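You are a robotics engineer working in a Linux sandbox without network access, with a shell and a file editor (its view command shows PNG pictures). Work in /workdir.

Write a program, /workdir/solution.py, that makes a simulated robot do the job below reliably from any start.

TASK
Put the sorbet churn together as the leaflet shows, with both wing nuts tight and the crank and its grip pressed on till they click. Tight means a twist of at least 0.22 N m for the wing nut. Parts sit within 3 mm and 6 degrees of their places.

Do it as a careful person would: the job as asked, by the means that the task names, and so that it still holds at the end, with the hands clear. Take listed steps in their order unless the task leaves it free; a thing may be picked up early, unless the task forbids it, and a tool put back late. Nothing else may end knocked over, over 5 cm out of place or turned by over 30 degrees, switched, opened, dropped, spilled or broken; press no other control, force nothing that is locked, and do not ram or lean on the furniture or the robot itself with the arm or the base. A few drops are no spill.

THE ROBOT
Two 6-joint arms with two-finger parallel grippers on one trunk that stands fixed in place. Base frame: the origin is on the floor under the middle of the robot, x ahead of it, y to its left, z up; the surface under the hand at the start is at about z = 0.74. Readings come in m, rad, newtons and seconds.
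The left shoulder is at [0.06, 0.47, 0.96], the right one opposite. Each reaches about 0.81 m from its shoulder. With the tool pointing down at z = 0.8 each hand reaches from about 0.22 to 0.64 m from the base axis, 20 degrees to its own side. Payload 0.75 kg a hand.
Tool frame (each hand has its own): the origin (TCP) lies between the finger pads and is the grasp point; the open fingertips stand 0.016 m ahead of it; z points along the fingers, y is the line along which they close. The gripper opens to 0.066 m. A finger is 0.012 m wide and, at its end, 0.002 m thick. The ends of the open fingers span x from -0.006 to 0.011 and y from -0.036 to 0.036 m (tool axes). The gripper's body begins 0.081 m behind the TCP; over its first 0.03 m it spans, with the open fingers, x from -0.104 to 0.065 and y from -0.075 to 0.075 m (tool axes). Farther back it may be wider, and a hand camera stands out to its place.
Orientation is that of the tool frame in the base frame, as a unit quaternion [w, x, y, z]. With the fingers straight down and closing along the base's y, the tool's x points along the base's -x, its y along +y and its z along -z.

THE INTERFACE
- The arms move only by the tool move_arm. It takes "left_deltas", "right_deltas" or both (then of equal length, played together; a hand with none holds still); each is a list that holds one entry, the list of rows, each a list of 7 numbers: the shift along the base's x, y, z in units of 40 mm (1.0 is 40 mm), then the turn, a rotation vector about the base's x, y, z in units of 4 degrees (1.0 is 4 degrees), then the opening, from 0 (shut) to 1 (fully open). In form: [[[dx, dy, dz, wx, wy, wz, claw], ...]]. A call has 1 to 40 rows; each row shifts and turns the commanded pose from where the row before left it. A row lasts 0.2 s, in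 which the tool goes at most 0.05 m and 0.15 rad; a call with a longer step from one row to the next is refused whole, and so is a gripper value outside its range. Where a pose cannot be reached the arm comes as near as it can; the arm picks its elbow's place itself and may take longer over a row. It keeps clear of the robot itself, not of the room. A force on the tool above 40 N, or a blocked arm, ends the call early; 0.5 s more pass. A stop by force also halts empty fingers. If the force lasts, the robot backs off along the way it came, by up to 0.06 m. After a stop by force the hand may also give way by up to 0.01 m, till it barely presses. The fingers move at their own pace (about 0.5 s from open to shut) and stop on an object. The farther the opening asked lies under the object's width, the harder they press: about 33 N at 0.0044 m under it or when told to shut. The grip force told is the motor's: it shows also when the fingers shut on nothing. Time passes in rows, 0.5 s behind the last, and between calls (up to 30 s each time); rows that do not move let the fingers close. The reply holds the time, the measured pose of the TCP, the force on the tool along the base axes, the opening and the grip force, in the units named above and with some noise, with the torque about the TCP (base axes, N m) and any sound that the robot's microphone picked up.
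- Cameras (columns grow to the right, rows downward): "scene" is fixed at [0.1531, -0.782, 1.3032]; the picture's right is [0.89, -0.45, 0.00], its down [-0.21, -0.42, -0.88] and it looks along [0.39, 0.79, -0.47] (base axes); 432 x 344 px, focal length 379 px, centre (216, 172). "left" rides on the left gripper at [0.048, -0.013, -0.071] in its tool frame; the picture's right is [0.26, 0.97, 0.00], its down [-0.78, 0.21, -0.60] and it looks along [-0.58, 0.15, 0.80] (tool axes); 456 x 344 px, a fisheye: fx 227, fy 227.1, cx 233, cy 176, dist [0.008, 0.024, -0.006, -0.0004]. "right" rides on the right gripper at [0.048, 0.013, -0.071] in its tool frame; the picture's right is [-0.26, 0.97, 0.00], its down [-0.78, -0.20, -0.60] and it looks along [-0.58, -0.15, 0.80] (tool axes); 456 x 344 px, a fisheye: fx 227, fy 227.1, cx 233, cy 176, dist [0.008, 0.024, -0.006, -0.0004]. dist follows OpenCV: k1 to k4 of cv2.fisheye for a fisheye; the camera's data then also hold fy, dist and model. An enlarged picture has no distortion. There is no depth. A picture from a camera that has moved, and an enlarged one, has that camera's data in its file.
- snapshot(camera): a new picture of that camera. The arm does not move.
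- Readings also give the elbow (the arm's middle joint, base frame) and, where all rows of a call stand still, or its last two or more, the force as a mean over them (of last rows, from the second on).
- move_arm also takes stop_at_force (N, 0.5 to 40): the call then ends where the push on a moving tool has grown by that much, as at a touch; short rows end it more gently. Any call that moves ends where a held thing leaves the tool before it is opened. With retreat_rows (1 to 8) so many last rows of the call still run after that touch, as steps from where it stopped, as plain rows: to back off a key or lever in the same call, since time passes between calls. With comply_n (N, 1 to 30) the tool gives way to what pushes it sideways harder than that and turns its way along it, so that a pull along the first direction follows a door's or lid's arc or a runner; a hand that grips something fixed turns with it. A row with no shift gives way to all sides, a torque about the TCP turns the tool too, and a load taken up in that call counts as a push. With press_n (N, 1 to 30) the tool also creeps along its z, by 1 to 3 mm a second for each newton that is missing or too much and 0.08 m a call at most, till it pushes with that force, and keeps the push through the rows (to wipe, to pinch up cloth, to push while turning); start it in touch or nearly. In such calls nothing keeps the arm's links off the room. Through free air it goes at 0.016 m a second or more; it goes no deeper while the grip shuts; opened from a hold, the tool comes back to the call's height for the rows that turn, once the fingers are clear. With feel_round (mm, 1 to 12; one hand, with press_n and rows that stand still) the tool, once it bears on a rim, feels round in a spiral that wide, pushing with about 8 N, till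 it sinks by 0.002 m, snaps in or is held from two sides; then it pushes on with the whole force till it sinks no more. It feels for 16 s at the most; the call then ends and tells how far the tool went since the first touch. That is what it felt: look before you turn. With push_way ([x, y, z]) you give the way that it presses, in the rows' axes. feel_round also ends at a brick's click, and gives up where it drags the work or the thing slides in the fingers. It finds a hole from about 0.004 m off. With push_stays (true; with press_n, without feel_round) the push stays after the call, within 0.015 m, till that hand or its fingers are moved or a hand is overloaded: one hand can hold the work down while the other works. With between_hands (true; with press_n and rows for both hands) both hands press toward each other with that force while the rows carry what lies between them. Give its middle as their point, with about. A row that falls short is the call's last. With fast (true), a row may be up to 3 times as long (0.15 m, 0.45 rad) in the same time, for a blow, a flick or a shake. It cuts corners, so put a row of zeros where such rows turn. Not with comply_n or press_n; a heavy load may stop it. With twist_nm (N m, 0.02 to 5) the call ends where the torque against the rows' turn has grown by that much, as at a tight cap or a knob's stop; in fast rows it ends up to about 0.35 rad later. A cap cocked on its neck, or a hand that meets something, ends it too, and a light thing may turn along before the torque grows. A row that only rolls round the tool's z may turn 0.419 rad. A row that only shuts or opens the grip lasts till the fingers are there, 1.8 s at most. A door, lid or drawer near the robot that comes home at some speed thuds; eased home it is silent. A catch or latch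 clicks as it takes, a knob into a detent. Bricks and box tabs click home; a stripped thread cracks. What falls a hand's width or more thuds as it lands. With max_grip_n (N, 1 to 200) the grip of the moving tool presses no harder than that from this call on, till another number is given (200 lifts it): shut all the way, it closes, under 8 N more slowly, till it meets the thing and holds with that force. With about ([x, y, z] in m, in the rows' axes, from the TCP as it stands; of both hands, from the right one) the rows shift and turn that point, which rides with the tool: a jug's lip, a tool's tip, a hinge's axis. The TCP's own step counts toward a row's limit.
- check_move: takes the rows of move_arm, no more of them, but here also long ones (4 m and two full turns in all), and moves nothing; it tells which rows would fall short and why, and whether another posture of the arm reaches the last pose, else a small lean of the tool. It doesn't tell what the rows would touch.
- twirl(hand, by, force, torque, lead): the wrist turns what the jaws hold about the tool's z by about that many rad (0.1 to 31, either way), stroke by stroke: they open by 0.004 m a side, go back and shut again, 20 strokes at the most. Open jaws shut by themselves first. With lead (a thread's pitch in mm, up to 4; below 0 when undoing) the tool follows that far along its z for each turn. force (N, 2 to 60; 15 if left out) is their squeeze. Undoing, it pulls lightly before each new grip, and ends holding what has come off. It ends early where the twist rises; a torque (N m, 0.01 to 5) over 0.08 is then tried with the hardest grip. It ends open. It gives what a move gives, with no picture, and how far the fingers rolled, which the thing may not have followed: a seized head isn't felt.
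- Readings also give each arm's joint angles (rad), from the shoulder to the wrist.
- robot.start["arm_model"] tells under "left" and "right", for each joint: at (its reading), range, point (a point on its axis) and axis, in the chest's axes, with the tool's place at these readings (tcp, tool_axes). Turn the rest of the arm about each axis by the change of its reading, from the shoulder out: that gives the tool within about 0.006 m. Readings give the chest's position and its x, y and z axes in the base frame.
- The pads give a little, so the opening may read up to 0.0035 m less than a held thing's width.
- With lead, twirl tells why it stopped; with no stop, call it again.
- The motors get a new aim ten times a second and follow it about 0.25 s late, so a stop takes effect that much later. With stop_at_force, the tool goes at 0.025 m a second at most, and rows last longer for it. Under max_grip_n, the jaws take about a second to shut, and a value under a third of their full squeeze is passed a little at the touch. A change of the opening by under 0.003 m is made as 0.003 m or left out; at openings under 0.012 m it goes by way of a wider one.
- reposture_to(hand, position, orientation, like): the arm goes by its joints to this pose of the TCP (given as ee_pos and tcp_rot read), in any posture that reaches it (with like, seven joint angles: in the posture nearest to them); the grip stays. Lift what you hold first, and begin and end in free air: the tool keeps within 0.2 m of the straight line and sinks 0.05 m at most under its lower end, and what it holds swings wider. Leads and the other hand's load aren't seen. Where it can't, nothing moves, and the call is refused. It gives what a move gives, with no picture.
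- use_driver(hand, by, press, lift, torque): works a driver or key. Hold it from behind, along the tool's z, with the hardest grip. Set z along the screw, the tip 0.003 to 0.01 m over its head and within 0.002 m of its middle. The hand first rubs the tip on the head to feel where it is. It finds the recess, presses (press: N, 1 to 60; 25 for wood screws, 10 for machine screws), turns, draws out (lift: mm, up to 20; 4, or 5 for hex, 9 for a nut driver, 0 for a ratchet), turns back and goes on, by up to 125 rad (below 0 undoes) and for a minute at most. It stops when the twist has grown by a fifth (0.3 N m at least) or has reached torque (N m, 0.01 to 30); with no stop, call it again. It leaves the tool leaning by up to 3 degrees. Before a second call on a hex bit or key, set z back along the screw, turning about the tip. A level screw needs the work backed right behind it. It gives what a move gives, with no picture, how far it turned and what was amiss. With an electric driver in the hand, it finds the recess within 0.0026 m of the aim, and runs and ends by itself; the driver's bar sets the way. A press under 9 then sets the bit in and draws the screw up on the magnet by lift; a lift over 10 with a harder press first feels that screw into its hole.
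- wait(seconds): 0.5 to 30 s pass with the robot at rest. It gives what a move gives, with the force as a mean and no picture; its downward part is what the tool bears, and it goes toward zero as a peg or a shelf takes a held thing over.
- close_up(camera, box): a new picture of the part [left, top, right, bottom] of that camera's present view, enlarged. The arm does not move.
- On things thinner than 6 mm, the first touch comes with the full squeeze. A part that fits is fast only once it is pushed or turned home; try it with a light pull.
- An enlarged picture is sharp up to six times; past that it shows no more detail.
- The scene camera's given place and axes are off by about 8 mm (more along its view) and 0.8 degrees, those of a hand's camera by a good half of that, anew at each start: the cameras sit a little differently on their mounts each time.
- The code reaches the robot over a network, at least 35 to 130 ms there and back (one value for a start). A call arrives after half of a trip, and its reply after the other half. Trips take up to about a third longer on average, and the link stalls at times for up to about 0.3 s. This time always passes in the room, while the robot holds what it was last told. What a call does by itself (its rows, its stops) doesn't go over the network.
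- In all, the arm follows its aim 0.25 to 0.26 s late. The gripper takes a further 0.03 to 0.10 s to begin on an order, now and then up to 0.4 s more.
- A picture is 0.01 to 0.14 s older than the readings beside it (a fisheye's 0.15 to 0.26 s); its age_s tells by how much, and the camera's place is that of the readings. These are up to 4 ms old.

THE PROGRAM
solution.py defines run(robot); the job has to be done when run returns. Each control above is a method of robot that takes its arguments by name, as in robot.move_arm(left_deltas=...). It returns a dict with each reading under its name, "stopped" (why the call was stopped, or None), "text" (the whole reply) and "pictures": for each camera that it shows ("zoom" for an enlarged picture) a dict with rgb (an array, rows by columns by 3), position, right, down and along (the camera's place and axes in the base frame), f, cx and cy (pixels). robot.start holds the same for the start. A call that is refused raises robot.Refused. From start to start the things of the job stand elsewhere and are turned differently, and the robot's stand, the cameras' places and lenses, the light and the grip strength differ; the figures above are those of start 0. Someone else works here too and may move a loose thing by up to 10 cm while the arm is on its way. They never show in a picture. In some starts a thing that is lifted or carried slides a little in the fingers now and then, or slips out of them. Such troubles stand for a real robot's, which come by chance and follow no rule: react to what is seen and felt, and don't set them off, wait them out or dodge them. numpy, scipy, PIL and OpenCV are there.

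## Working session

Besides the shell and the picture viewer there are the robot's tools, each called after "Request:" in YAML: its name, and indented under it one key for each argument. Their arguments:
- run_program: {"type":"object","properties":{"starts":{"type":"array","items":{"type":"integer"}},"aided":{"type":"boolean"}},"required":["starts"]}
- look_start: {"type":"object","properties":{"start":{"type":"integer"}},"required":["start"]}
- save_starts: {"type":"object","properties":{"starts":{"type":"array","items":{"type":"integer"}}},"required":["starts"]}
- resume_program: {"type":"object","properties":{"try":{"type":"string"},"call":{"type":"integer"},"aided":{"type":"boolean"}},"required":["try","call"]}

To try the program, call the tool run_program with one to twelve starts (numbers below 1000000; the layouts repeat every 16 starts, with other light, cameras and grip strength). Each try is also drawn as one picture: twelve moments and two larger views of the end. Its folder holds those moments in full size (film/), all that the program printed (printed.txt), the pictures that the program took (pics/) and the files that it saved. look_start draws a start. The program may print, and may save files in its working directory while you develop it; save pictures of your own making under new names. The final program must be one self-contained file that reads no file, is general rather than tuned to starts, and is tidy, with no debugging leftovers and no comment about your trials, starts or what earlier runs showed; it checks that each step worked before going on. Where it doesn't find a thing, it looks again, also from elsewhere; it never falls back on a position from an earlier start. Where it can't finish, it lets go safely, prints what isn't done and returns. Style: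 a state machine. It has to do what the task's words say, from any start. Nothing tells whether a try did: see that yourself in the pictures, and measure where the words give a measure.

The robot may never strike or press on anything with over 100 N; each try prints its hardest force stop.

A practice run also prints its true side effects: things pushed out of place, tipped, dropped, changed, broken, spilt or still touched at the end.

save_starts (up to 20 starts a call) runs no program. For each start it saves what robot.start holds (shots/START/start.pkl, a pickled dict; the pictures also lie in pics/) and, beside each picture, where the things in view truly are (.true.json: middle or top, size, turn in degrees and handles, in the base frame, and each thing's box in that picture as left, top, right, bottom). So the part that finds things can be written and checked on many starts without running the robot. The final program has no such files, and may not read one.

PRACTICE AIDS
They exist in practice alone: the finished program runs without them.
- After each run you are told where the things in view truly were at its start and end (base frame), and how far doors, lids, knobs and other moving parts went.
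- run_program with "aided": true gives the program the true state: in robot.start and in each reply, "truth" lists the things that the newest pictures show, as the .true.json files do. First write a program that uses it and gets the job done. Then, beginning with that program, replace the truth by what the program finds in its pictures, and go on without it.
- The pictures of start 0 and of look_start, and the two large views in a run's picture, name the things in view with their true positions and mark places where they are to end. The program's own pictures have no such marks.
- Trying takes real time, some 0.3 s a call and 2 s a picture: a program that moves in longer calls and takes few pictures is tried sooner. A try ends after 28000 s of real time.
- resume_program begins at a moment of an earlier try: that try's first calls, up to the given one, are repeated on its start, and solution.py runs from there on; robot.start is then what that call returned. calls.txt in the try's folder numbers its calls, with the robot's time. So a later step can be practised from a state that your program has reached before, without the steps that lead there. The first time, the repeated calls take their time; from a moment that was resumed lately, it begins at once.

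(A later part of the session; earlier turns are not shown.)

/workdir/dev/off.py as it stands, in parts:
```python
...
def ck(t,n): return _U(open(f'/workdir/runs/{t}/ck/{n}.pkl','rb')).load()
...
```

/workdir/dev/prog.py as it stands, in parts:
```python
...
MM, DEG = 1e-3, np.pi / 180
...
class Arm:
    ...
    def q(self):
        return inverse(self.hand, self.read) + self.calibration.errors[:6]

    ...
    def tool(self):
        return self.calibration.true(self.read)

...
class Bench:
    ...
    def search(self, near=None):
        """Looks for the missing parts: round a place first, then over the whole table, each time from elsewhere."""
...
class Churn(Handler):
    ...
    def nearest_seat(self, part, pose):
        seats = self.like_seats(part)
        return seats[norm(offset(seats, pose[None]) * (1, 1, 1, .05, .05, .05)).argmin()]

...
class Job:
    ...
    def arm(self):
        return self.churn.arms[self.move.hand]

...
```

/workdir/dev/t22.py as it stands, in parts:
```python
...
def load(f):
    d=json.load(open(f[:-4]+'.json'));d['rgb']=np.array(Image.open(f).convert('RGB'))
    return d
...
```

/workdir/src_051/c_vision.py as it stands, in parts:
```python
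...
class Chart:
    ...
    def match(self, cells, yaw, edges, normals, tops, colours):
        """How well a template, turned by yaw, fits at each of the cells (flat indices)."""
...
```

View /workdir/runs/052_start96/film.png

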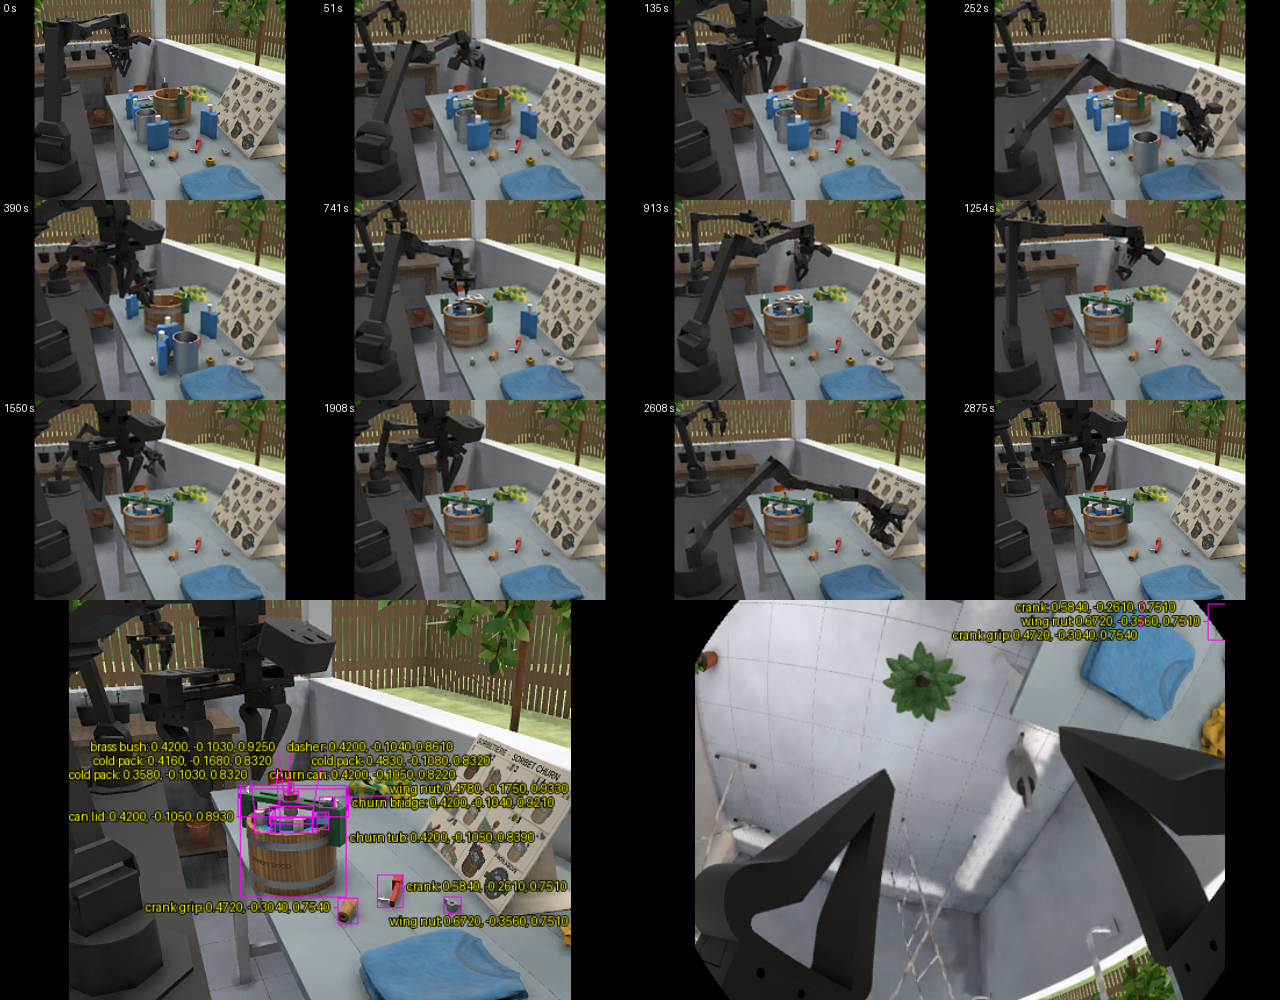

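```bash
cd /workdir; grep -n "def anchor" -A10 src/c_vision.py | cut -d- -f2-; grep -n "def carried" -A8 src/c_vision.py | cut -d- -f2-; cat > /tmp/c.py <<'E'
exec(open('/workdir/dev/off.py').read())
import glob,re
for f in sorted(glob.glob('runs/05[12]_start*/log.txt')+glob.glob('runs/046_start*/log.txt')):
    L=open(f).read().split('\n');t=f.split('/')[1];out=[]
    for i,l in enumerate(L):
        m=re.match(r'== screw #(\d+)',l)
        if not m: continue
        job=ck(t,m[1]);arm=job.arm
        if not arm.load: continue
        c=job.churn;pose=arm.tool@arm.load.pose
        h=(pose-c.nearest_seat(job.part,pose))[2,3]/MM
        calls=[x for x in L[i+1:i+8] if x.startswith('#')]
        z=[float(re.search(r' p\[(.*?)\]',x)[1].split()[2]) for x in calls[:2]]
        z0=arm.read[2,3]/MM
        k=[x for x in L[max(i-70,0):i] if ' whole ' in x]
        own=[re.search(r' q(\S+)',x)[1] for x in k][-3:]
        out.append(f'{h:.1f}>{h+z[0]-z0:.1f}>{h+z[1]-z0:.1f} {",".join(own)}')
    print(t,' | '.join(out))
E
python3 /tmp/c.py; sed -n '/^== pick nut/,$p' runs/052_start96/log.txt | grep "fit6\(37\|41\|4[5-9]\)" | cut -c1-170
```

```text
48:    def anchor(self, pose, fit):
        """Corrects the camera's pose by the fit of a thing that is known to stand at pose."""
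        change = pose @ inv(fit.pose)
        self.pose, self.fingers = change @ self.pose, [(shape, change @ finger) for shape, finger in self.fingers]
        self.slack = carried(fit.covariance, self.eye - pose[:3, 3])

    def project(self, points):
        c = (points - self.eye) @ self.pose[:3, :3]
        if self.lens is None:
            return self.centre + self.f * c[..., :2] / np.maximum(c[..., 2:], 1e-4)
        angle = slant(c)
113:def carried(covariance, way):
    """The covariance of a pose, told at a point that lies `way` from where it was told."""
    A = np.eye(6)
    A[:3, 3:] = np.cross(np.eye(3), way).T
    return A @ covariance @ A.T


def doubt(pose, spread, about=None):
    """The covariance of a pose that may be off by spread (three mm, three degrees) in the axes of a frame."""
046_start64 10.4>7.5>6.8 0.30,0.30,0.47 | 11.5>6.8>5.1 0.43,0.52,0.40
046_start65 8.4>8.4>7.6 0.26,0.27,0.50 | 11.7>9.7>8.5 0.51,0.45,0.50
046_start66 
046_start67 11.7>6.8>6.2 0.40,0.40,0.47 | 11.6>7.8>6.6 0.38,0.38,0.42
046_start68 9.1>7.1>4.6 0.40,0.40,0.47 | 11.3>8.2>7.2 0.31,0.30,0.47
046_start69 9.1>7.6>6.6 0.31,0.32,0.47 | 13.0>6.3>5.1 0.48,0.53,0.47
046_start70 10.1>6.6>6.0 0.45,0.42,0.44 | 8.3>7.6>6.6 0.40,0.39,0.46
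046_start71 12.6>7.3>6.5 0.37,0.36,0.48 | 9.0>6.2>5.4 0.46,0.42,0.45
046_start72 12.5>10.1>6.6 0.51,0.42,0.47 | 11.2>7.4>6.9 0.41,0.41,0.42
046_start73 9.1>7.5>6.3 0.39,0.38,0.50 | 9.6>7.8>6.6 0.45,0.56,0.44
046_start74 10.8>7.8>7.1 0.49,0.44,0.47 | 10.9>8.2>7.4 0.40,0.39,0.41
046_start75 12.3>7.2>6.3 0.43,0.40,0.41 | 8.4>8.4>7.3 0.50,0.48,0.50
051_start76 13.0>7.6>6.9 0.44,0.41,0.45 | 12.8>7.6>6.8 0.47,0.41,0.47
051_start77 8.3>8.3>7.1 0.35,0.35,0.42 | 13.5>7.9>6.9 0.51,0.35,0.35
051_start78 10.9>7.5>6.7 0.49,0.43,0.48 | 12.8>12.5>6.5 0.41,0.49,0.40
051_start79 13.1>6.7>5.6 0.43,0.45,0.44 | 11.8>6.8>5.9 0.43,0.43,0.41
051_start80 10.6>6.6>6.0 0.29,0.30,0.48 | 12.6>8.0>6.7 0.48,0.51,0.47
051_start81 11.9>11.8>6.4 0.44,0.47,0.44 | 12.3>7.3>6.5 0.30,0.28,0.48
051_start82 13.6>8.3>7.3 0.44,0.43,0.44 | 9.9>7.8>7.0 0.40,0.40,0.49
051_start83 10.3>6.7>5.6 0.36,0.36,0.41 | 12.2>11.9>6.5 0.33,0.33,0.40
051_start84 11.9>7.8>7.1 0.43,0.39,0.39 | 13.6>13.3>7.8 0.40,0.40,0.40
051_start85 11.9>6.9>5.5 0.48,0.54,0.47 | 12.7>5.5>4.3 0.31,0.31,0.44
051_start86 13.9>8.1>6.9 0.46,0.43,0.45 | 13.6>9.9>7.9 0.41,0.37,0.37
051_start87 11.7>8.2>7.3 0.33,0.33,0.48 | 12.2>8.0>6.0 0.42,0.42,0.41
052_start88 10.6>7.1>6.4 0.38,0.37,0.44 | 10.3>7.4>6.1 0.49,0.41,0.49
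052_start89 9.9>7.5>5.2 0.33,0.32,0.47 | 12.6>6.0>4.9 0.42,0.52,0.41
052_start90 10.6>8.1>7.2 0.35,0.36,0.49 | 12.7>7.3>6.0 0.43,0.40,0.39
052_start91 10.7>6.5>5.4 0.45,0.44,0.43 | 13.5>9.4>6.6 0.48,0.47,0.47
052_start92 11.5>7.0>6.1 0.45,0.39,0.40 | 8.2>7.3>6.1 0.40,0.33,0.35
052_start93 7.7>7.6>7.0 0.38,0.38,0.48 | 9.5>7.6>6.7 0.41,0.55,0.42
052_start94 9.8>6.9>5.9 0.38,0.38,0.48 | 10.8>7.3>6.3 0.38,0.38,0.38
052_start95 11.9>7.0>6.1 0.41,0.38,0.39 | 12.5>7.4>6.6 0.36,0.36,0.45
052_start96 13.6>13.1>13.1 0.22,0.22,0.43
052_start97 8.3>8.1>7.6 0.50,0.48,0.50 | 14.0>7.4>6.4 0.45,0.55,0.45
052_start98 11.7>7.0>6.1 0.36,0.35,0.49 | 12.7>7.4>6.7 0.38,0.37,0.49
052_start99 11.0>7.0>6.2 0.34,0.34,0.45 | 11.5>8.0>7.0 0.36,0.37,0.42
  fit637 #869 nut q0.51 d[-3.3 -1.5 -0.2 -0.8  0.  -0. ] sd[0.7 1.6 0.8 0.7 1.1 0.6] at[ 490.7 -191.   944.9] y86.5
  fit641 #874 nut q0.55 d[-0.1 -1.7 -5.4  0.1  1.3 -0.3] sd[0.2 0.2 0.2 0.5 0.5 0.2] at[ 491.7 -192.7  940.9] y86.6
  fit645 #883 nut q0.47 d[ 1.6 -2.1  4.   0.1 -1.5  0. ] sd[0.7 1.6 0.8 0.7 1.1 0.6] at[ 493.2 -191.7  946.9] y86.5
  fit646 #883 nut q0.47 d[ 1.7 -3.7  3.8 -4.3 -1.1  0.1] sd[0.7 1.6 0.8 0.7 1.1 0.6] at[ 493.4 -192.2  946.5] y86.8
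  fit647 #883 nut q0.46 d[ 1.1 -1.1  4.   3.1 -0.6  0.2] sd[0.7 1.6 0.8 0.7 1.2 0.6] at[ 492.7 -191.8  947.3] y86.4
  fit648 #883 nut q0.49 d[ 2.1 -5.5  3.4 -8.8 -0.9  0.1] sd[0.6 1.6 0.8 0.6 0.9 0.5] at[ 493.8 -192.9  946. ] y87.1
  fit649 #883 nut q0.44 d[ 0.8  0.5  4.   7.5 -0.7 -0. ] sd[0.7 1.6 0.8 0.7 1.3 0.6] at[ 492.3 -191.4  947.7] y86.0
```

```bash
cd /workdir; grep -n "^==\|TROUBLE" runs/052_start95/log.txt | grep -v "choose #\|let_go\|check #\|insert #\|set_down #" | cut -c1-150; grep -n "^#" runs/052_start95/log.txt | awk '{if (match($0,/ p\[[^]]*\]/)) {s=substr($0,RSTART+3,RLENGTH-4); split(s,a," "); if (a[2]<-500 && a[3]<830) print}}' | cut -c1-170 | head -40
```

```text
1:== survey #0 cpu1
298:== draw_tub #120 cpu59
299:== pick can right cost3.0 lean0/0 [ 279.9 -221. ]->[ 522. -566.] #120 cpu60
328:== draw_tub #141 cpu61
394:== pick can right cost0.0 lean0/0 [ 522.8 -566.1]->[377.4 -87.9] #174 cpu64
469:== pick pack right cost0.0 lean0/0 [219.1 -76.6]->[309.9 -96.5] #222 cpu68
552:== adjust #274 cpu72
590:== pick pack right cost0.0 lean0/0 [ 262.2 -330.2]->[ 386.  -155.3] #297 cpu74
658:== adjust #341 cpu79
696:== pick pack right cost0.7 lean20/20 [ 396.6 -312.7]->[368.7 -20.4] #362 cpu81
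776:== pick pack left cost3.6 lean0/0 [215.2 104.2]->[268.4  62.1] #410 cpu87
796:  TROUBLE pick the pack has slipped out of the fingers
797:== recover #423 cpu88
809:  TROUBLE recover the pack is not where it was
811:== pick pack left cost3.6 lean0/0 [212.7 105.1]->[268.4  62.1] #434 cpu94
840:== pick pack right cost0.8 lean20/20 [267.7  62.6]->[444.8 -79.3] #455 cpu95
928:== adjust #511 cpu100
979:== adjust #541 cpu102
1000:  TROUBLE adjust something is in the way of the right hand
1001:== recover #554 cpu102
1108:== pick dasher left cost2.1 lean1/90 [465.3 227.1]->[377.4 -86.9] #609 cpu108
1111:  TROUBLE pick the dasher is not where it was
1112:== recover #612 cpu108
1120:== pick dasher left cost2.1 lean5/95 [410.8 222.5]->[377.4 -86.9] #622 cpu111
1374:== pick lid right cost0.0 lean5/5 [ 517.6 -310. ]->[377.4 -86.9] #700 cpu128
1465:== pick bridge left cost2.0 lean30/30 [420.5 100. ]->[377.4 -87.9] #746 cpu136
1543:== pick bush right cost0.1 lean5/5 [ 546.1 -489.5]->[377.  -87.3] #796 cpu143
1613:== pick nut right cost0.2 lean0/0 [ 336.1 -470. ]->[288.  -19.4] #837 cpu152
1661:== screw #867 cpu157
1847:== pick nut right cost1.2 lean0/0 [ 261.8 -483.2]->[ 466.3 -154.4] #1005 cpu166
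1896:== screw #1036 cpu171
2088:== pick crank right cost6.8 lean35/55 [ 425.5 -463.4]->[ 428.3 -532.8] #1177 cpu184
2119:== pick crank right cost0.0 lean0/0 [ 429.3 -533.4]->[377.4 -87.4] #1199 cpu185
2162:== click #1225 cpu190
2180:== square #1236 cpu192
2222:== pick grip right cost7.8 lean30/15 [ 233.2 -435.4]->[ 538.  -513.3] #1258 cpu208
2251:== pick grip right cost3.4 lean47/40 [ 538.4 -513.2]->[ 334.4 -145.3] #1279 cpu209
2295:== click #1306 cpu213
2316:== square #1318 cpu215
2357:== finish #1339 cpu225
2106:#1190 t1540 move r  n24 d[   0.4 -129.5    8.3] p[ 509.7 -554.8  824.6] F[-5.2, -0.9, 3.2] T0.12 q2.40 gap6.8 
2108:#1193 t1544 move r  n6 d[  2.2  -2.3 -18.7] p[ 508.4 -555.1  795.5] F[15.0, 2.6, -9.5] T-0.04 q2.46 gap6.8 
2110:#1194 t1544 move r  n2 d[ -3.2  -2.1 -30.7] p[ 505.9 -557.6  775.6] F[-10.7, -1.4, 5.0] T-0.03 q2.47 gap6.8 
2112:#1195 t1545 move r  n1 d[ 2.1  1.6 -9.8] p[ 508.3 -557.4  769.9] F[-16.8, -1.1, 11.5] T0.07 q2.48 gap6.8 
2114:#1196 t1546 move r  n1 d[0. 0. 0.] p[ 508.4 -557.5  767. ] F[-9.2, -1.8, 5.5] T-0.1 q2.48 gap23.6 
2115:#1197 t1548 move r  n6 d[ 2.4 -0.2 66.5] p[ 511.8 -557.4  820.5] F[12.9, 2.4, -8.5] T0.24 q2.41 gap23.6 
2120:#1200 t1554 move r  n18 d[-74.2  22.   -8.9] p[ 438.3 -533.9  818.5] F[13.1, -1.1, -4.6] T0.05 q0.34 gap41.8 
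2122:#1203 t1556 move r  n2 d[  1.5   0.8 -31.1] p[ 435.9 -533.3  794.1] F[-9.6, 0.8, 3.2] T-0.06 q0.38 gap41.8 
2124:#1204 t1557 move r  n2 d[  3.2  -0.  -17.1] p[ 440.1 -533.2  777.7] F[-7.9, 1.5, 4.9] T0.0 q0.38 gap41.8 
2126:#1205 t1558 move r  n1 d[ -4.3  -0.1 -13.1] p[ 443.1 -530.3  770.1] F[1.3, 1.5, 13.2] T-0.05 q0.38 gap41.4 
2128:#1206 t1559 move r  n1 d[ -4.2  -3.8 -10.9] p[ 438.6 -532.5  757.2] F[2.7, 2.5, 8.2] T-0.09 q0.37 gap41.8 
2130:#1207 t1560 move r  n1 d[0. 0. 0.] p[ 439. -531.  757.] F[1.0, 2.7, 7.1] T0.08 q0.36 gap25.5 
2131:#1208 t1562 move r  n6 d[ 6.5 -1.9 64.3] p[ 434.9 -536.9  806.1] F[-0.9, 0.3, -10.0] T0.06 q0.37 gap25.5 
```

```bash
cd /workdir && cp -r src src_052 && ls && wc -l src/*.py && cat build.py && cat dev/ed.py
```

```text
build.py
dev
mont.py
pics
resume.txt
runs
shots
solution.py
src
src_040
src_042
src_044
src_045
src_046
src_051
src_052
start0
v
   166 src/a_geometry.py
   285 src/b_shapes.py
   317 src/c_vision.py
   221 src/d_arm.py
   231 src/e_plan.py
   275 src/f_bench.py
   278 src/g_hands.py
   511 src/h_churn.py
   193 src/i_job.py
  2477 total
import glob,sys
s=''.join(open(f).read() for f in sorted(glob.glob('/workdir/src/*.py')))
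open('/workdir/dev/prog.py','w').write(s)
if len(sys.argv)>1:
    open('/workdir/solution.py','w').write(s+('' if sys.argv[1]=='final' else '\n\n'+open('/workdir/dev/'+sys.argv[1]+'.py').read().replace('#HOOK',open('/workdir/dev/hook.py').read())))
print(s.count('\n'),'lines')
def sub(f,a,b,n=1):
    f=f if '/' in f else [x for x in __import__('glob').glob('/workdir/src/*.py') if x.split('/')[-1][0]==f][0]
    s=open(f).read(); assert a in s,(f,a); open(f,'w').write(s.replace(a,b,n))
def between(f,a,b,new):
    f=[x for x in __import__('glob').glob('/workdir/src/*.py') if x.split('/')[-1][0]==f][0]
    s=open(f).read(); i=s.index(a); j=s.index(b,i+1) if b else len(s); open(f,'w').write(s[:i]+new+s[j:])
```

```bash
cd /workdir && cat src/h_churn.py
```

```text
# ---------------------------------------------------------------------------------------------------- assembly

Seat = collections.namedtuple('Seat', 'on z entry stations steady guide', defaults=((), None))
# For each part: what it sits on and how high (mm); the height over that seat at which it enters something, those by
# which it goes on down and those at which the hand steadies it; and the loose part over which it slides.
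SEATS = {'can': Seat('tub', 18, 130, (118, 98, 55, 25, 14, 8, 3), (3,)),
         'pack': Seat('tub', 18, 130, (115, 96, 55, 20, 9, 3.5), (3.5,)),
         'dasher': Seat('can', 4, 130, (122, 116, 110, 103, 90, 55, 25, 14, 5), (116, 14)),
         'lid': Seat('can', 120, 82, (75, 66, 56, 35, 14, 10, 4), guide='dasher'),
         'bridge': Seat('tub', 172, 48, (40, 32, 27, 20, 10, 3)),
         'bush': Seat('bridge', 2, 48, (41, 32, 23, 13, 4), guide='dasher'),
         'nut': Seat('bridge', 12, 14, (16, 11)),
         'crank': Seat('dasher', 182.5, 16, (18, 10), guide='dasher'),
         'grip': Seat('crank', 9, 27, (29, 21, 14), guide='crank')}
# These have room to stand beside their places; so far off may their feet be (mm, degrees) when they are deep in the tub.
ROOMY = {'can': (1.5, 1.5, 1, .3, .3, 2), 'pack': (1, 1, 1, .45, .45, 2)}
CLEAR, RELATIVE = 16 * MM, (3, 3, 3, .4, .4, .8)
WING_ROOM, LOOSE, LOST_MOTION, TIGHT = 52 * MM, 25.5 * MM, 41 * DEG, .4
TOPS = {'crank': (16.5, 13), 'grip': (55, 2)}  # where fingertips press on a part, and how far apart (mm)
LIGHT_PUSH = {'press_n': 3, 'push_way': [0, 0, -1]}


class Misgrasp(Trouble):
    """A part cannot be brought to its place as it is held."""


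class Churn(Handler):
    """Fits the parts into the tub. The idle hand's camera watches from the side."""

    def __init__(self, robot):
        super().__init__(robot)
        self.posts = {}

    def base(self, name, tub):
        """The pose of the part of that name in the churn: as measured, or as it is to be in a tub at that pose."""
        if name == 'tub':
            return tub
        part, seat = self.named(name)[0], SEATS[name]
        return part.pose if part.fitted else raised(self.base(seat.on, tub), seat.z * MM)

    def seats(self, part, tub):
        """The free places for a part in the churn."""
        name = part.name
        below = self.base(SEATS[name].on, tub)
        axis = (below if name == 'crank' else upright(below)) @ shift(z=SEATS[name].z * MM)
        spins = turn('z', np.arange(0, 2 * np.pi / len(part.kind.alike) - .01, 15 * DEG))
        if name == 'pack':
            places = axis @ turn('z', np.arange(45, 360, 90) * DEG) @ shift(CAP)
        elif name == 'nut':
            places = np.concatenate([axis @ shift(*stud) @ spins for stud in STUDS])
        elif name == 'crank':
            places = axis @ turn('z', both(np.pi / 2))
        elif name == 'bridge':
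            places = axis[None]
        else:
            places = axis @ shift(PIN * (name == 'grip')) @ spins
        taken = [other.pose for other in self.standing(part) if other.name == name and self.inside(other)]
        return np.array([place for place in places if all(norm((place - other)[:2, 3]) > .04 for other in taken)])

    def like_seats(self, part):
        return (self.seats(part, self.tub.pose)[:, None] @ part.kind.alike).reshape(-1, 4, 4)

    def nearest_seat(self, part, pose):
        seats = self.like_seats(part)
        return seats[norm(offset(seats, pose[None]) * (1, 1, 1, .05, .05, .05)).argmin()]

    def seated(self, part):
        """The pose of a part if it stands in its nearest seat, turned as it is."""
        return frame(flat(part.pose)[:3, :3], self.nearest_seat(part, part.pose)[:3, 3])

    def likely(self, part):
        """Two rounds of poses that a part in the churn may have: as noted or seated; then higher or turned."""
        seat, leaning = self.seated(part), part.name == 'dasher' and not self.named('lid')[0].fitted
        leans = turn('x', np.array((0, -2.5, 2.5, -4.5, 4.5) if leaning else (0,)) * DEG)
        heights = np.array([0, *(height for height in SEATS[part.name].stations if height < 45 and not part.fitted)]) * MM
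        period = 360 / len(part.kind.alike) if part.name in ('dasher', 'nut', 'crank') else 1
        spins = turn('z', np.arange(0, period, 12) * DEG)
        if part.name == 'bridge':
            spins = np.concatenate([shift(*stud) @ turn('z', np.arange(-9, 10, 3) * DEG) @ shift(*-stud) for stud in STUDS])
        return [part.pose, *seat @ leans], (raised(seat, heights)[:, None] @ spins).reshape(-1, 4, 4)

    def lift(self, part):
        """How far a part is lifted straight up when it is taken."""
        if self.inside(part):
            return SEATS[part.name].entry * MM + CLEAR
        return NECK + .02 if part.hangs else HOVER

    def plan(self, part, early=False):
        """The next move of a part; an early one only takes it out of the tub's way. No part lies under the table."""
        part.put(raised(part.pose, max(TABLE - part.skin[:, 2].min(), 0)))
        room = stop_room = goal_room = self.room(part)
        tub = self.tub.pose
        if early:
            tub = self.tub_goal()
            stop_room, goal_room = Room(self.arms, room.heights, self.ghosts()), Room(self.arms, self.ground, self.ghosts(0))
        return cheapest_move(part, self.lift(part), self.seats(part, tub), SEATS[part.name].entry * MM + CLEAR,
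                             lambda: self.stops(part), (room, stop_room, goal_room), early)

    def watch(self, arm):
        """Takes the idle arm to where its camera sees the churn from the side."""
        tub, q = self.posts.get(arm.hand, (None, None))
        if tub is None or norm((tub - self.tub.pose)[:3, 3]) > .02:
            target, side = move(self.tub.pose, (0, 0, .18)), np.array([-.2, -SIDE[arm.hand], .7])
            tall = Room(self.arms, self.room().heights, [move(self.tub.pose, lattice(both(130), both(130), (290, 300), 4))])
            q, stray = tall.vantages(arm, target, .42, side, .15, self.rng)
            q = q[(stray + .3 * norm(q[:, 3:] - (0, 1, 0))).argmin()]
            self.posts[arm.hand] = self.tub.pose, q
        if abs(arm.q - q).max() > .06:
            self.travel(arm, q)

    def hover(self, arm, tool):
        """Brings one hand to a pose over the churn, and the other to where it watches."""
        other = self.other(arm)
        if SIDE[arm.hand] * (arm.tool - tool)[1, 3] > .08:
            self.park(other)
        else:
            self.watch(other)
        self.travel(arm, inverse(arm.hand, tool))
        self.watch(other)

    def views(self, points, part, pose):
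        """Both cameras' pictures of the points, each tied to the churn by what it shows of it beside a part at pose."""
        built, whole = self.built(part)
        near = move(self.tub.pose, whole.points)
        away = norm(near - points.mean(0))
        near, pictures = near[away < away.min() + .06], []
        for arm in self.arms.values():
            picture, other, best = arm.look(np.r_[points, near]), self.other(arm), None
            picture.fingers += fingers(other.tool, other.gap) + [(BODY, other.tool)]
            for coarse in (3 * MM, 6 * MM):
                fit = Fit(whole, self.tub.pose, doubt(self.tub.pose, RELATIVE, frame(p=near.mean(0))), [picture],
                          self.others(part, *built) + [(part.shape, pose)], coarse)
                if abs(offset(self.tub.pose, fit.pose)[5]) < 1.5 * DEG and fit.quality > (best.quality if best else .25):
                    best = fit
                if fit.quality > .4:
                    break
            if best:
                picture.anchor(self.tub.pose, best)
                pictures.append(picture)
        if not pictures:
            raise Lost(self.tub)
        return pictures

    def gauge_load(self, arm, deep=False):
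        """Measures the held part against the churn, and anew what it is to slide over; tells whether it was seen."""
        load, tool = arm.load, arm.tool
        part, guess = load.part, tool @ load.pose
        pictures = self.views(move(guess, part.shape.points), part, guess)
        if deep:
            pose = self.measure(part, [[guess]], ROOMY[part.name], pictures)
        else:
            pose = self.measure(part, load.guesses(tool, SWINGS[:7]), (2, 2, 2, 2, 3, 3), pictures, tool)
        if pose is None:
            return False
        load.pose = inv(tool) @ pose
        for guide in self.named(SEATS[part.name].guide):
            self.gauge_guide(guide, pictures, part.name == 'crank' and part.tries > 1)
        return True

    def gauge_guide(self, guide, pictures, in_doubt=False):
        """Measures what a part is to slide over.

        The dasher's shaft may be hidden; it stands in the middle of the bush. Its turn hardly shows, and is sought
        anew only if that is in doubt.
        """
        bush, shaft = self.named('bush')[0], guide.name == 'dasher'
        tilt = .15 if shaft and bush.fitted else 1
        if shaft and bush.fitted:
            guide.put(frame(flat(guide.pose)[:3, :3], (*bush.pose[:2, 3], guide.pose[2, 3])))
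        rounds = self.likely(guide)
        if shaft:
            rounds = [np.concatenate(rounds[:1 + in_doubt])]
        pose = self.measure(guide, rounds, (.5, .5, .5, tilt, tilt, 2), pictures, least=.22 if shaft else None)
        if pose is not None:
            guide.put(pose)
        elif not shaft:
            raise Lost(guide)

    def height(self, arm, goal):
        """How far the held part is over a pose."""
        return (arm.tool @ arm.load.pose - goal)[2, 3]

    def way_in(self, part, goal):
        """The poses by which a part goes down to its seat. The first is just over where it enters.

        The lid and the bush first follow the dasher's shaft, which may lean, and then draw it to the middle.
        """
        seat = SEATS[part.name]
        poses = raised(goal, np.array([seat.entry + 5, *seat.stations]) * MM)
        if part.name in ('lid', 'bush'):
            shaft = self.named('dasher')[0].pose
            poses[:4, :2, 3] = move(shaft, np.outer(poses[:4, 2, 3] - shaft[2, 3], UP))[:, :2]
        return poses

    def line_up(self, arm, goal):
        """Brings the held part, by sight, to just over where it enters. Returns its seat as last measured."""
        load = arm.load
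        self.hover(arm, raised(self.way_in(load.part, goal)[0] @ inv(load.pose), CLEAR))
        if load.part.name == 'nut':
            for angle in np.array(both(2.9)) * (1 if arm.wrist() > 0 else -1):
                arm.spin(angle)
        for height in (5 * MM, 0, 0):
            before = load.pose
            if not self.gauge_load(arm):
                raise Trouble(f'the {load.part.name} does not sit in the fingers as it should')
            goal = self.nearest_seat(load.part, goal)
            pose = self.way_in(load.part, goal)[0]
            arm.settle(raised(pose @ inv(load.pose), height), load.pose[:3, 3], (1 if height else .5) * MM)
            if not height and norm(offset(before, load.pose) * (1, 1, 1, .05, .05, .05)) < 1.2 * MM:
                break
        return goal

    def sink(self, arm, pose, slack=3 * MM):
        """Lets the held part down to a pose; where it bears on a rim, it feels round for the hole."""
        arm.line(pose @ inv(arm.load.pose))
        for _ in range(2):
            height = self.height(arm, pose)
            if height > slack and arm.force[2] < 12:
                arm.line(raised(pose @ inv(arm.load.pose), max(height - 5 * MM, 0)))
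        if self.height(arm, pose) > slack:
            arm.press(10, feel_round=4)
            arm.ease()
        if self.height(arm, pose) > slack:
            raise Trouble(f'the {arm.load.part.name} does not go in')

    def best_seat(self, arm, holds):
        """The seat that the hand reaches best, and with which of the poses that the part may have in it; or None."""
        part = arm.load.part
        goals = self.like_seats(part)
        tools = (goals[:, None] @ inv(holds)).reshape(-1, 4, 4)
        room, rise = self.room(), SEATS[part.name].entry * MM + CLEAR
        costs = np.minimum(room.cost(arm.hand, tools, arm.load.width + OPENING, rise),
                           3 + room.cost(arm.hand, raised(tools, 6 * MM), arm.load.width + OPENING / 2, rise - 6 * MM, 0))
        k = costs.argmin()
        return (goals[k // len(holds)], holds[k % len(holds)]) if costs[k] < np.inf else None

    def choose_seat(self, arm):
        """The seat for the held part. A hanging part is left to swing anew till the hand can lean as it has to.

        It stops short of hanging upright by about as much as it did before: so the hand leans farther by that.
        """
        load = arm.load
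        for extra in (6, 9, 0, 12, None):
            choice = self.best_seat(arm, load.pose[None])
            if choice:
                return choice[0]
            choice = load.part.kind.swings and extra is not None and self.best_seat(arm, load.swung(range(-90, 91, 5)))
            if not choice:
                raise Misgrasp(f'the {load.part.name} cannot be brought to its place as it is held')
            tool = raised(choice[0] @ inv(choice[1]), SEATS[load.part.name].entry * MM + CLEAR)
            lean = np.clip(slant((arm.tool @ load.pose)[:3, 2]) + extra * DEG, 12 * DEG, 36 * DEG) * np.sign(tool[2, 0])
            self.hover(arm, tool @ shift(z=.012) @ turn('y', lean) @ shift(z=-.012))
            self.dangle(arm)
            self.feel(arm)

    def catch_studs(self, arm, goal):
        """Lets the bridge a little way onto both studs. Where it tips on top of one, it is lifted and lined up anew."""
        load = arm.load
        self.gauge_load(arm)
        for _ in range(4):
            arm.settle(raised(goal, 29 * MM) @ inv(load.pose), load.pose[:3, 3], .4 * MM)
            self.sink(arm, raised(goal, 21 * MM))
            if self.gauge_load(arm) and move(arm.tool @ load.pose, STUDS)[:, 2].max() < goal[2, 3] + 24.5 * MM:
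                return
        raise Trouble('the bridge does not go onto both studs')

    def insert(self, arm, goal):
        """Lines the held part up and lets it down into its seat, or to where its fastening begins."""
        load, seat, goal, arm.heard = arm.load, SEATS[arm.load.part.name], self.line_up(arm, goal), ''
        load.part.tries += 1
        for station, pose in zip(seat.stations, self.way_in(load.part, goal)[1:]):
            if self.height(arm, pose) > 0:
                self.sink(arm, pose)
            if station in seat.steady:
                if load.part.name in ROOMY:
                    self.gauge_load(arm, deep=True)
                arm.settle(pose @ inv(load.pose), load.pose[:3, 3], .7 * MM)
            if (load.part.name, station) == ('bridge', 32):
                self.catch_studs(arm, goal)
        if load.part.name in ('dasher', 'lid', 'bridge', 'bush'):
            arm.line(goal @ inv(load.pose))

    def adjust(self, arm, part, grasp, width):
        """Lifts a part just off the tub's floor, and shifts it by as much as it stands beside its place."""
        miss = self.miss(part) * (1, 1, 0, 0, 0, 1)
        part.shifts += 1
        self.take(arm, part, grasp, width)
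        tool = nudged(part.pose, -miss) @ inv(arm.load.pose)
        arm.rise(13 * MM)
        arm.line(raised(tool, 8 * MM))
        arm.settle(raised(tool, 3.5 * MM), arm.load.pose[:3, 3], .45 * MM)

    # ---- fastening

    @staticmethod
    def start_nut(arm):
        """Presses the held nut on its thread, turns it in and lets go."""
        arm.press(3)
        arm.roll(min(Q_HIGH[5] - arm.wrist(), np.pi), .3, twist_nm=.15, **LIGHT_PUSH)
        arm.unload()
        arm.ease()
        arm.grip(WING_ROOM)

    @staticmethod
    def nut_grasp(arm, nut, way):
        """The tool's pose on a nut from which the wrist can roll farthest that way."""
        tools = raised(upright(nut.pose), 3 * MM) @ nut.kind.alike @ nut.kind.grasps[0]
        rolls = way * arm.wrist(tools)
        return tools[np.where(rolls > Q_LOW[5], rolls, np.inf).argmin()]

    def sight_nut(self, arm, nut):
        self.sight(arm, nut, (2, 2, 2, .5, .5, 10), range(15, 180, 15))

    def stroke(self, arm, nut, angle, step, twist, pushing=False):
        """Turns a nut on its stud, and tells whether the twist came to that much.

        Unless they are to push it on its thread, the fingers stay loose and drive its wings: so they do not drag the tub.
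        """
        tool = self.nut_grasp(arm, nut, np.sign(angle))
        back = arm.wrist(tool) - arm.wrist()
        arm.settle(tool @ turn('z', -back), close=2 * MM)
        arm.spin(back)
        arm.settle(tool, close=1.2 * MM)
        arm.grip(0 if pushing else LOOSE)
        before = arm.wrist()
        angle = np.clip(before + angle, Q_LOW[5], Q_HIGH[5]) - before
        stopped = arm.roll(angle, step, twist_nm=twist, **LIGHT_PUSH if pushing else {})['stopped']
        turned = arm.wrist() - before
        nut.put(nut.pose @ turn('z', (0 if pushing else np.clip(turned, *both(LOST_MOTION))) - turned))
        if pushing or stopped:
            arm.ease()
        arm.grip(WING_ROOM)
        if pushing or stopped:
            arm.rise(10 * MM)
        self.sight_nut(arm, nut)
        return 'torque' in (stopped or '')

    def screw(self, arm, nut):
        """Runs a nut down, stroke by stroke, and tightens it. One that binds on the way is turned back."""
        if norm(arm.tool[:3, 3] - nut.middle) > .025:
            arm.claw, tool = WING_ROOM / OPEN, self.nut_grasp(arm, nut, 1)
            self.hover(arm, raised(tool, HOVER))
            arm.reach(raised(tool, .025))
        self.sight_nut(arm, nut)
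        top = nut.pose[2, 3]
        for count in range(24):
            idle = count > 2 and top - nut.pose[2, 3] < .8 * MM < self.miss(nut)[2] - 3 * MM
            if self.stroke(arm, nut, 6, .3, .12, idle):
                if self.miss(nut)[2] > 4 * MM:
                    for _ in range(2):
                        self.stroke(arm, nut, -6, .3, .5)
                elif self.stroke(arm, nut, 1.95, .05, TIGHT):
                    return
        raise Trouble('the nut does not get tight')

    @staticmethod
    def click(arm):
        """Presses down, harder and harder, and tells whether that was heard to click. It stops if the fingers slide."""
        top = None
        for force in (7, 13, 18, 22, 26, 29):
            arm.press(force)
            top = top or arm.tool[2, 3]
            if arm.clicked or top - arm.tool[2, 3] > 9 * MM:
                break
        arm.ease()
        return arm.clicked

    def push_home(self, part):
        """Presses on the top of a part that is on its seat, with the fingertips; tells whether it clicks."""
        height, gap = TOPS[part.name]
        tools = np.array([part.pose @ turn('z', a) @ pinch for a in np.arange(4) * np.pi / 2
                          for pinch, _ in pinches((0, 0, height), 0, (0,), (0, 8), 17)])
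        costs = np.array([self.room(part).cost(hand, tools, gap * MM, HOVER) for hand in HANDS])
        if costs.min() == np.inf:
            raise Trouble(f'no hand reaches the top of the {part.name}')
        arm, grasp = self.use(HANDS[costs.min(1).argmin()]), inv(part.pose) @ tools[costs.min(0).argmin()]
        self.travel(arm, inverse(arm.hand, raised(part.pose @ grasp, .04)))
        self.sight(arm, part)
        arm.grip(gap * MM)
        arm.reach(raised(part.pose @ grasp, .015))
        arm.settle(raised(part.pose @ grasp, 3 * MM), close=.8 * MM)
        arm.heard = ''
        clicked = self.click(arm)
        arm.rise(HOVER)
        arm.grip(OPEN)
        return clicked

    def askew(self, crank):
        """The turn that sets the crank across the bridge, with its pin toward the right arm."""
        near = heading(SHOULDER['right'] - crank.pose[:3, 3])
        return wrap(near + wrap(heading(self.tub.pose[:, 1]) - near, np.pi) - heading(crank.pose[:, 0]))

    def square_crank(self, crank):
        """Takes the crank by its hub and turns it across the bridge, as far as a hand can."""
        angle, width = self.askew(crank), crank.kind.widths[0]
        turns = turn('z', np.linspace(0, angle, int(abs(angle) / (4 * DEG)) + 2))
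        grip, room, ways = self.named('grip')[0], self.room(crank, *self.named('dasher')), []
        for hand, grasp in itertools.product(HANDS, crank.kind.grasps[crank.kind.fitting]):
            tools = upright(crank.pose) @ turns @ grasp
            costs, q = room.cost(hand, tools, width + OPENING, HOVER), inverse(hand, tools)
            done = int(np.cumprod((costs < np.inf) & (abs(np.diff(q, axis=0, prepend=q[:1])).max(1) < .3)).sum())
            if done > 1:
                ways.append((.1 * (len(turns) - done) + costs[:done].max(), hand, grasp, turns[:done]))
        if not ways:
            raise Trouble('no hand can turn the crank')
        _, hand, grasp, turns = min(ways, key=lambda way: way[0])
        arm, on_crank = self.use(hand), inv(crank.pose) @ grip.pose
        self.take(arm, crank, grasp, width)
        axis = frame(p=move(arm.tool, arm.load.pose[:3, 3]))
        arm.follow(inverse(hand, axis @ turns @ inv(axis) @ arm.tool), .08)
        self.release(arm)
        if grip.fast:
            grip.put(crank.pose @ on_crank)
        arm.grip(OPEN)
        self.find_tub(arm)
        self.watch(self.other(arm))

    # ---- checking and recovering

    def miss(self, part):
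        """The step from the nearest seat to a part."""
        return offset(self.nearest_seat(part, part.pose), part.pose)

    def look_down(self, point, direction=None):
        """Takes the right hand's camera over a point of the churn, and the left one's to its side."""
        self.watch(self.arms['left'])
        self.aim(self.arms['right'], point, .25, direction)

    def check(self, part):
        """Measures a part that has been let go in the churn. Of a pack only the top shows; it is taken to stand upright."""
        if part.name == 'pack':
            part.put(upright(part.pose))
            self.look_down(move(part.pose, (0, 0, .12)))
        pictures = self.views(move(part.pose, part.shape.points), part, part.pose)
        tilt = {'pack': .05, 'dasher': 3}.get(part.name, 1.5)
        pose = self.measure(part, self.likely(part), (2, 2, 2, tilt, tilt, 3), pictures)
        if pose is None:
            raise Lost(part)
        part.put(pose)
        if part.name == 'grip':
            crank = self.named('crank')[0]
            if part.fast:
                crank.put(crank.pose @ turn('z', heading(move(inv(crank.pose), pose[:3, 3]))))
            else:
                self.gauge_guide(crank, pictures)

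    def sits(self, part):
        """Whether a part is in its place. The dasher leans till the lid holds it."""
        miss, allowed = self.miss(part), min(1.6 + .25 * part.shifts, 2.6) if part.name in ROOMY else 4
        return (norm(miss[:2]) < allowed * MM and abs(miss[2]) < 3 * MM
                and norm(miss[3:5]) < (6.5 if part.name == 'dasher' else 4) * DEG
                and (part.name != 'pack' or abs(miss[5]) < 4.5 * DEG))

    def needs_shifting(self, part):
        """Whether a part stands on the tub's floor, so near to its place that a small shift brings it there."""
        miss = self.miss(part)
        return (part.name in ROOMY and part.shifts < 6 and norm(miss[:2]) < 8 * MM and abs(miss[2]) < 3 * MM
                and norm(miss[3:5]) < 2 * DEG)

    def is_started(self, part):
        """Whether a part that has to be fastened is on its stud, shaft or pin."""
        miss = self.miss(part)
        return norm(miss[:2]) < 4 * MM and miss[2] < (SEATS[part.name].entry - 4) * MM and norm(miss[3:5]) < 12 * DEG

    def has_caught(self, arm):
        """Whether the held part, which may have slid in the fingers, is seen to be on its shaft or pin."""
        part = arm.load.part
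        part.put(arm.tool @ arm.load.pose)
        try:
            self.check(part)
        except Lost:
            return False
        arm.load.pose = inv(arm.tool) @ part.pose
        return self.is_started(part)

    def back_out(self, arm):
        """Lifts a hand, and what it holds, clear of what is round it."""
        if arm.load:
            arm.load.part.put(arm.tool @ arm.load.pose)
            lowest = arm.load.part.skin[:, 2].min()
            top = self.room().grown[2][Room.cell(arm.load.part.skin)].max()
            if lowest < top:
                arm.rise(top - lowest + 5 * MM)
            return
        if arm.claw == 0:
            arm.grip(arm.spread)
        if self.room().over(move(arm.tool, hand_points(arm.gap)), 2).min() < .02:
            arm.rise(HOVER)

    def find_in_churn(self, part):
        """Looks for a part in its nearest seat and over it; tells whether it is there."""
        last = part.pose
        part.put(self.seated(part))
        self.look_down(part.middle, np.array([-.3, -.4, 1]))
        try:
            self.check(part)
        except Lost:
            part.put(last)
        return part.pose is not last

    def find_again(self, part):
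        """Looks for a part that is not where it was: in its seat if it may be there, else round about."""
        if part is self.tub or norm((part.pose - self.seated(part))[:2, 3]) < .04:
            self.find_tub(self.use('left' if self.arms['right'].load else 'right'))
            if part is self.tub or self.find_in_churn(part) or part.fast or part.fitted:
                return
        near = part.middle * (1, 1, 0) + UP * TABLE
        part.put(None)
        self.search(near)
```

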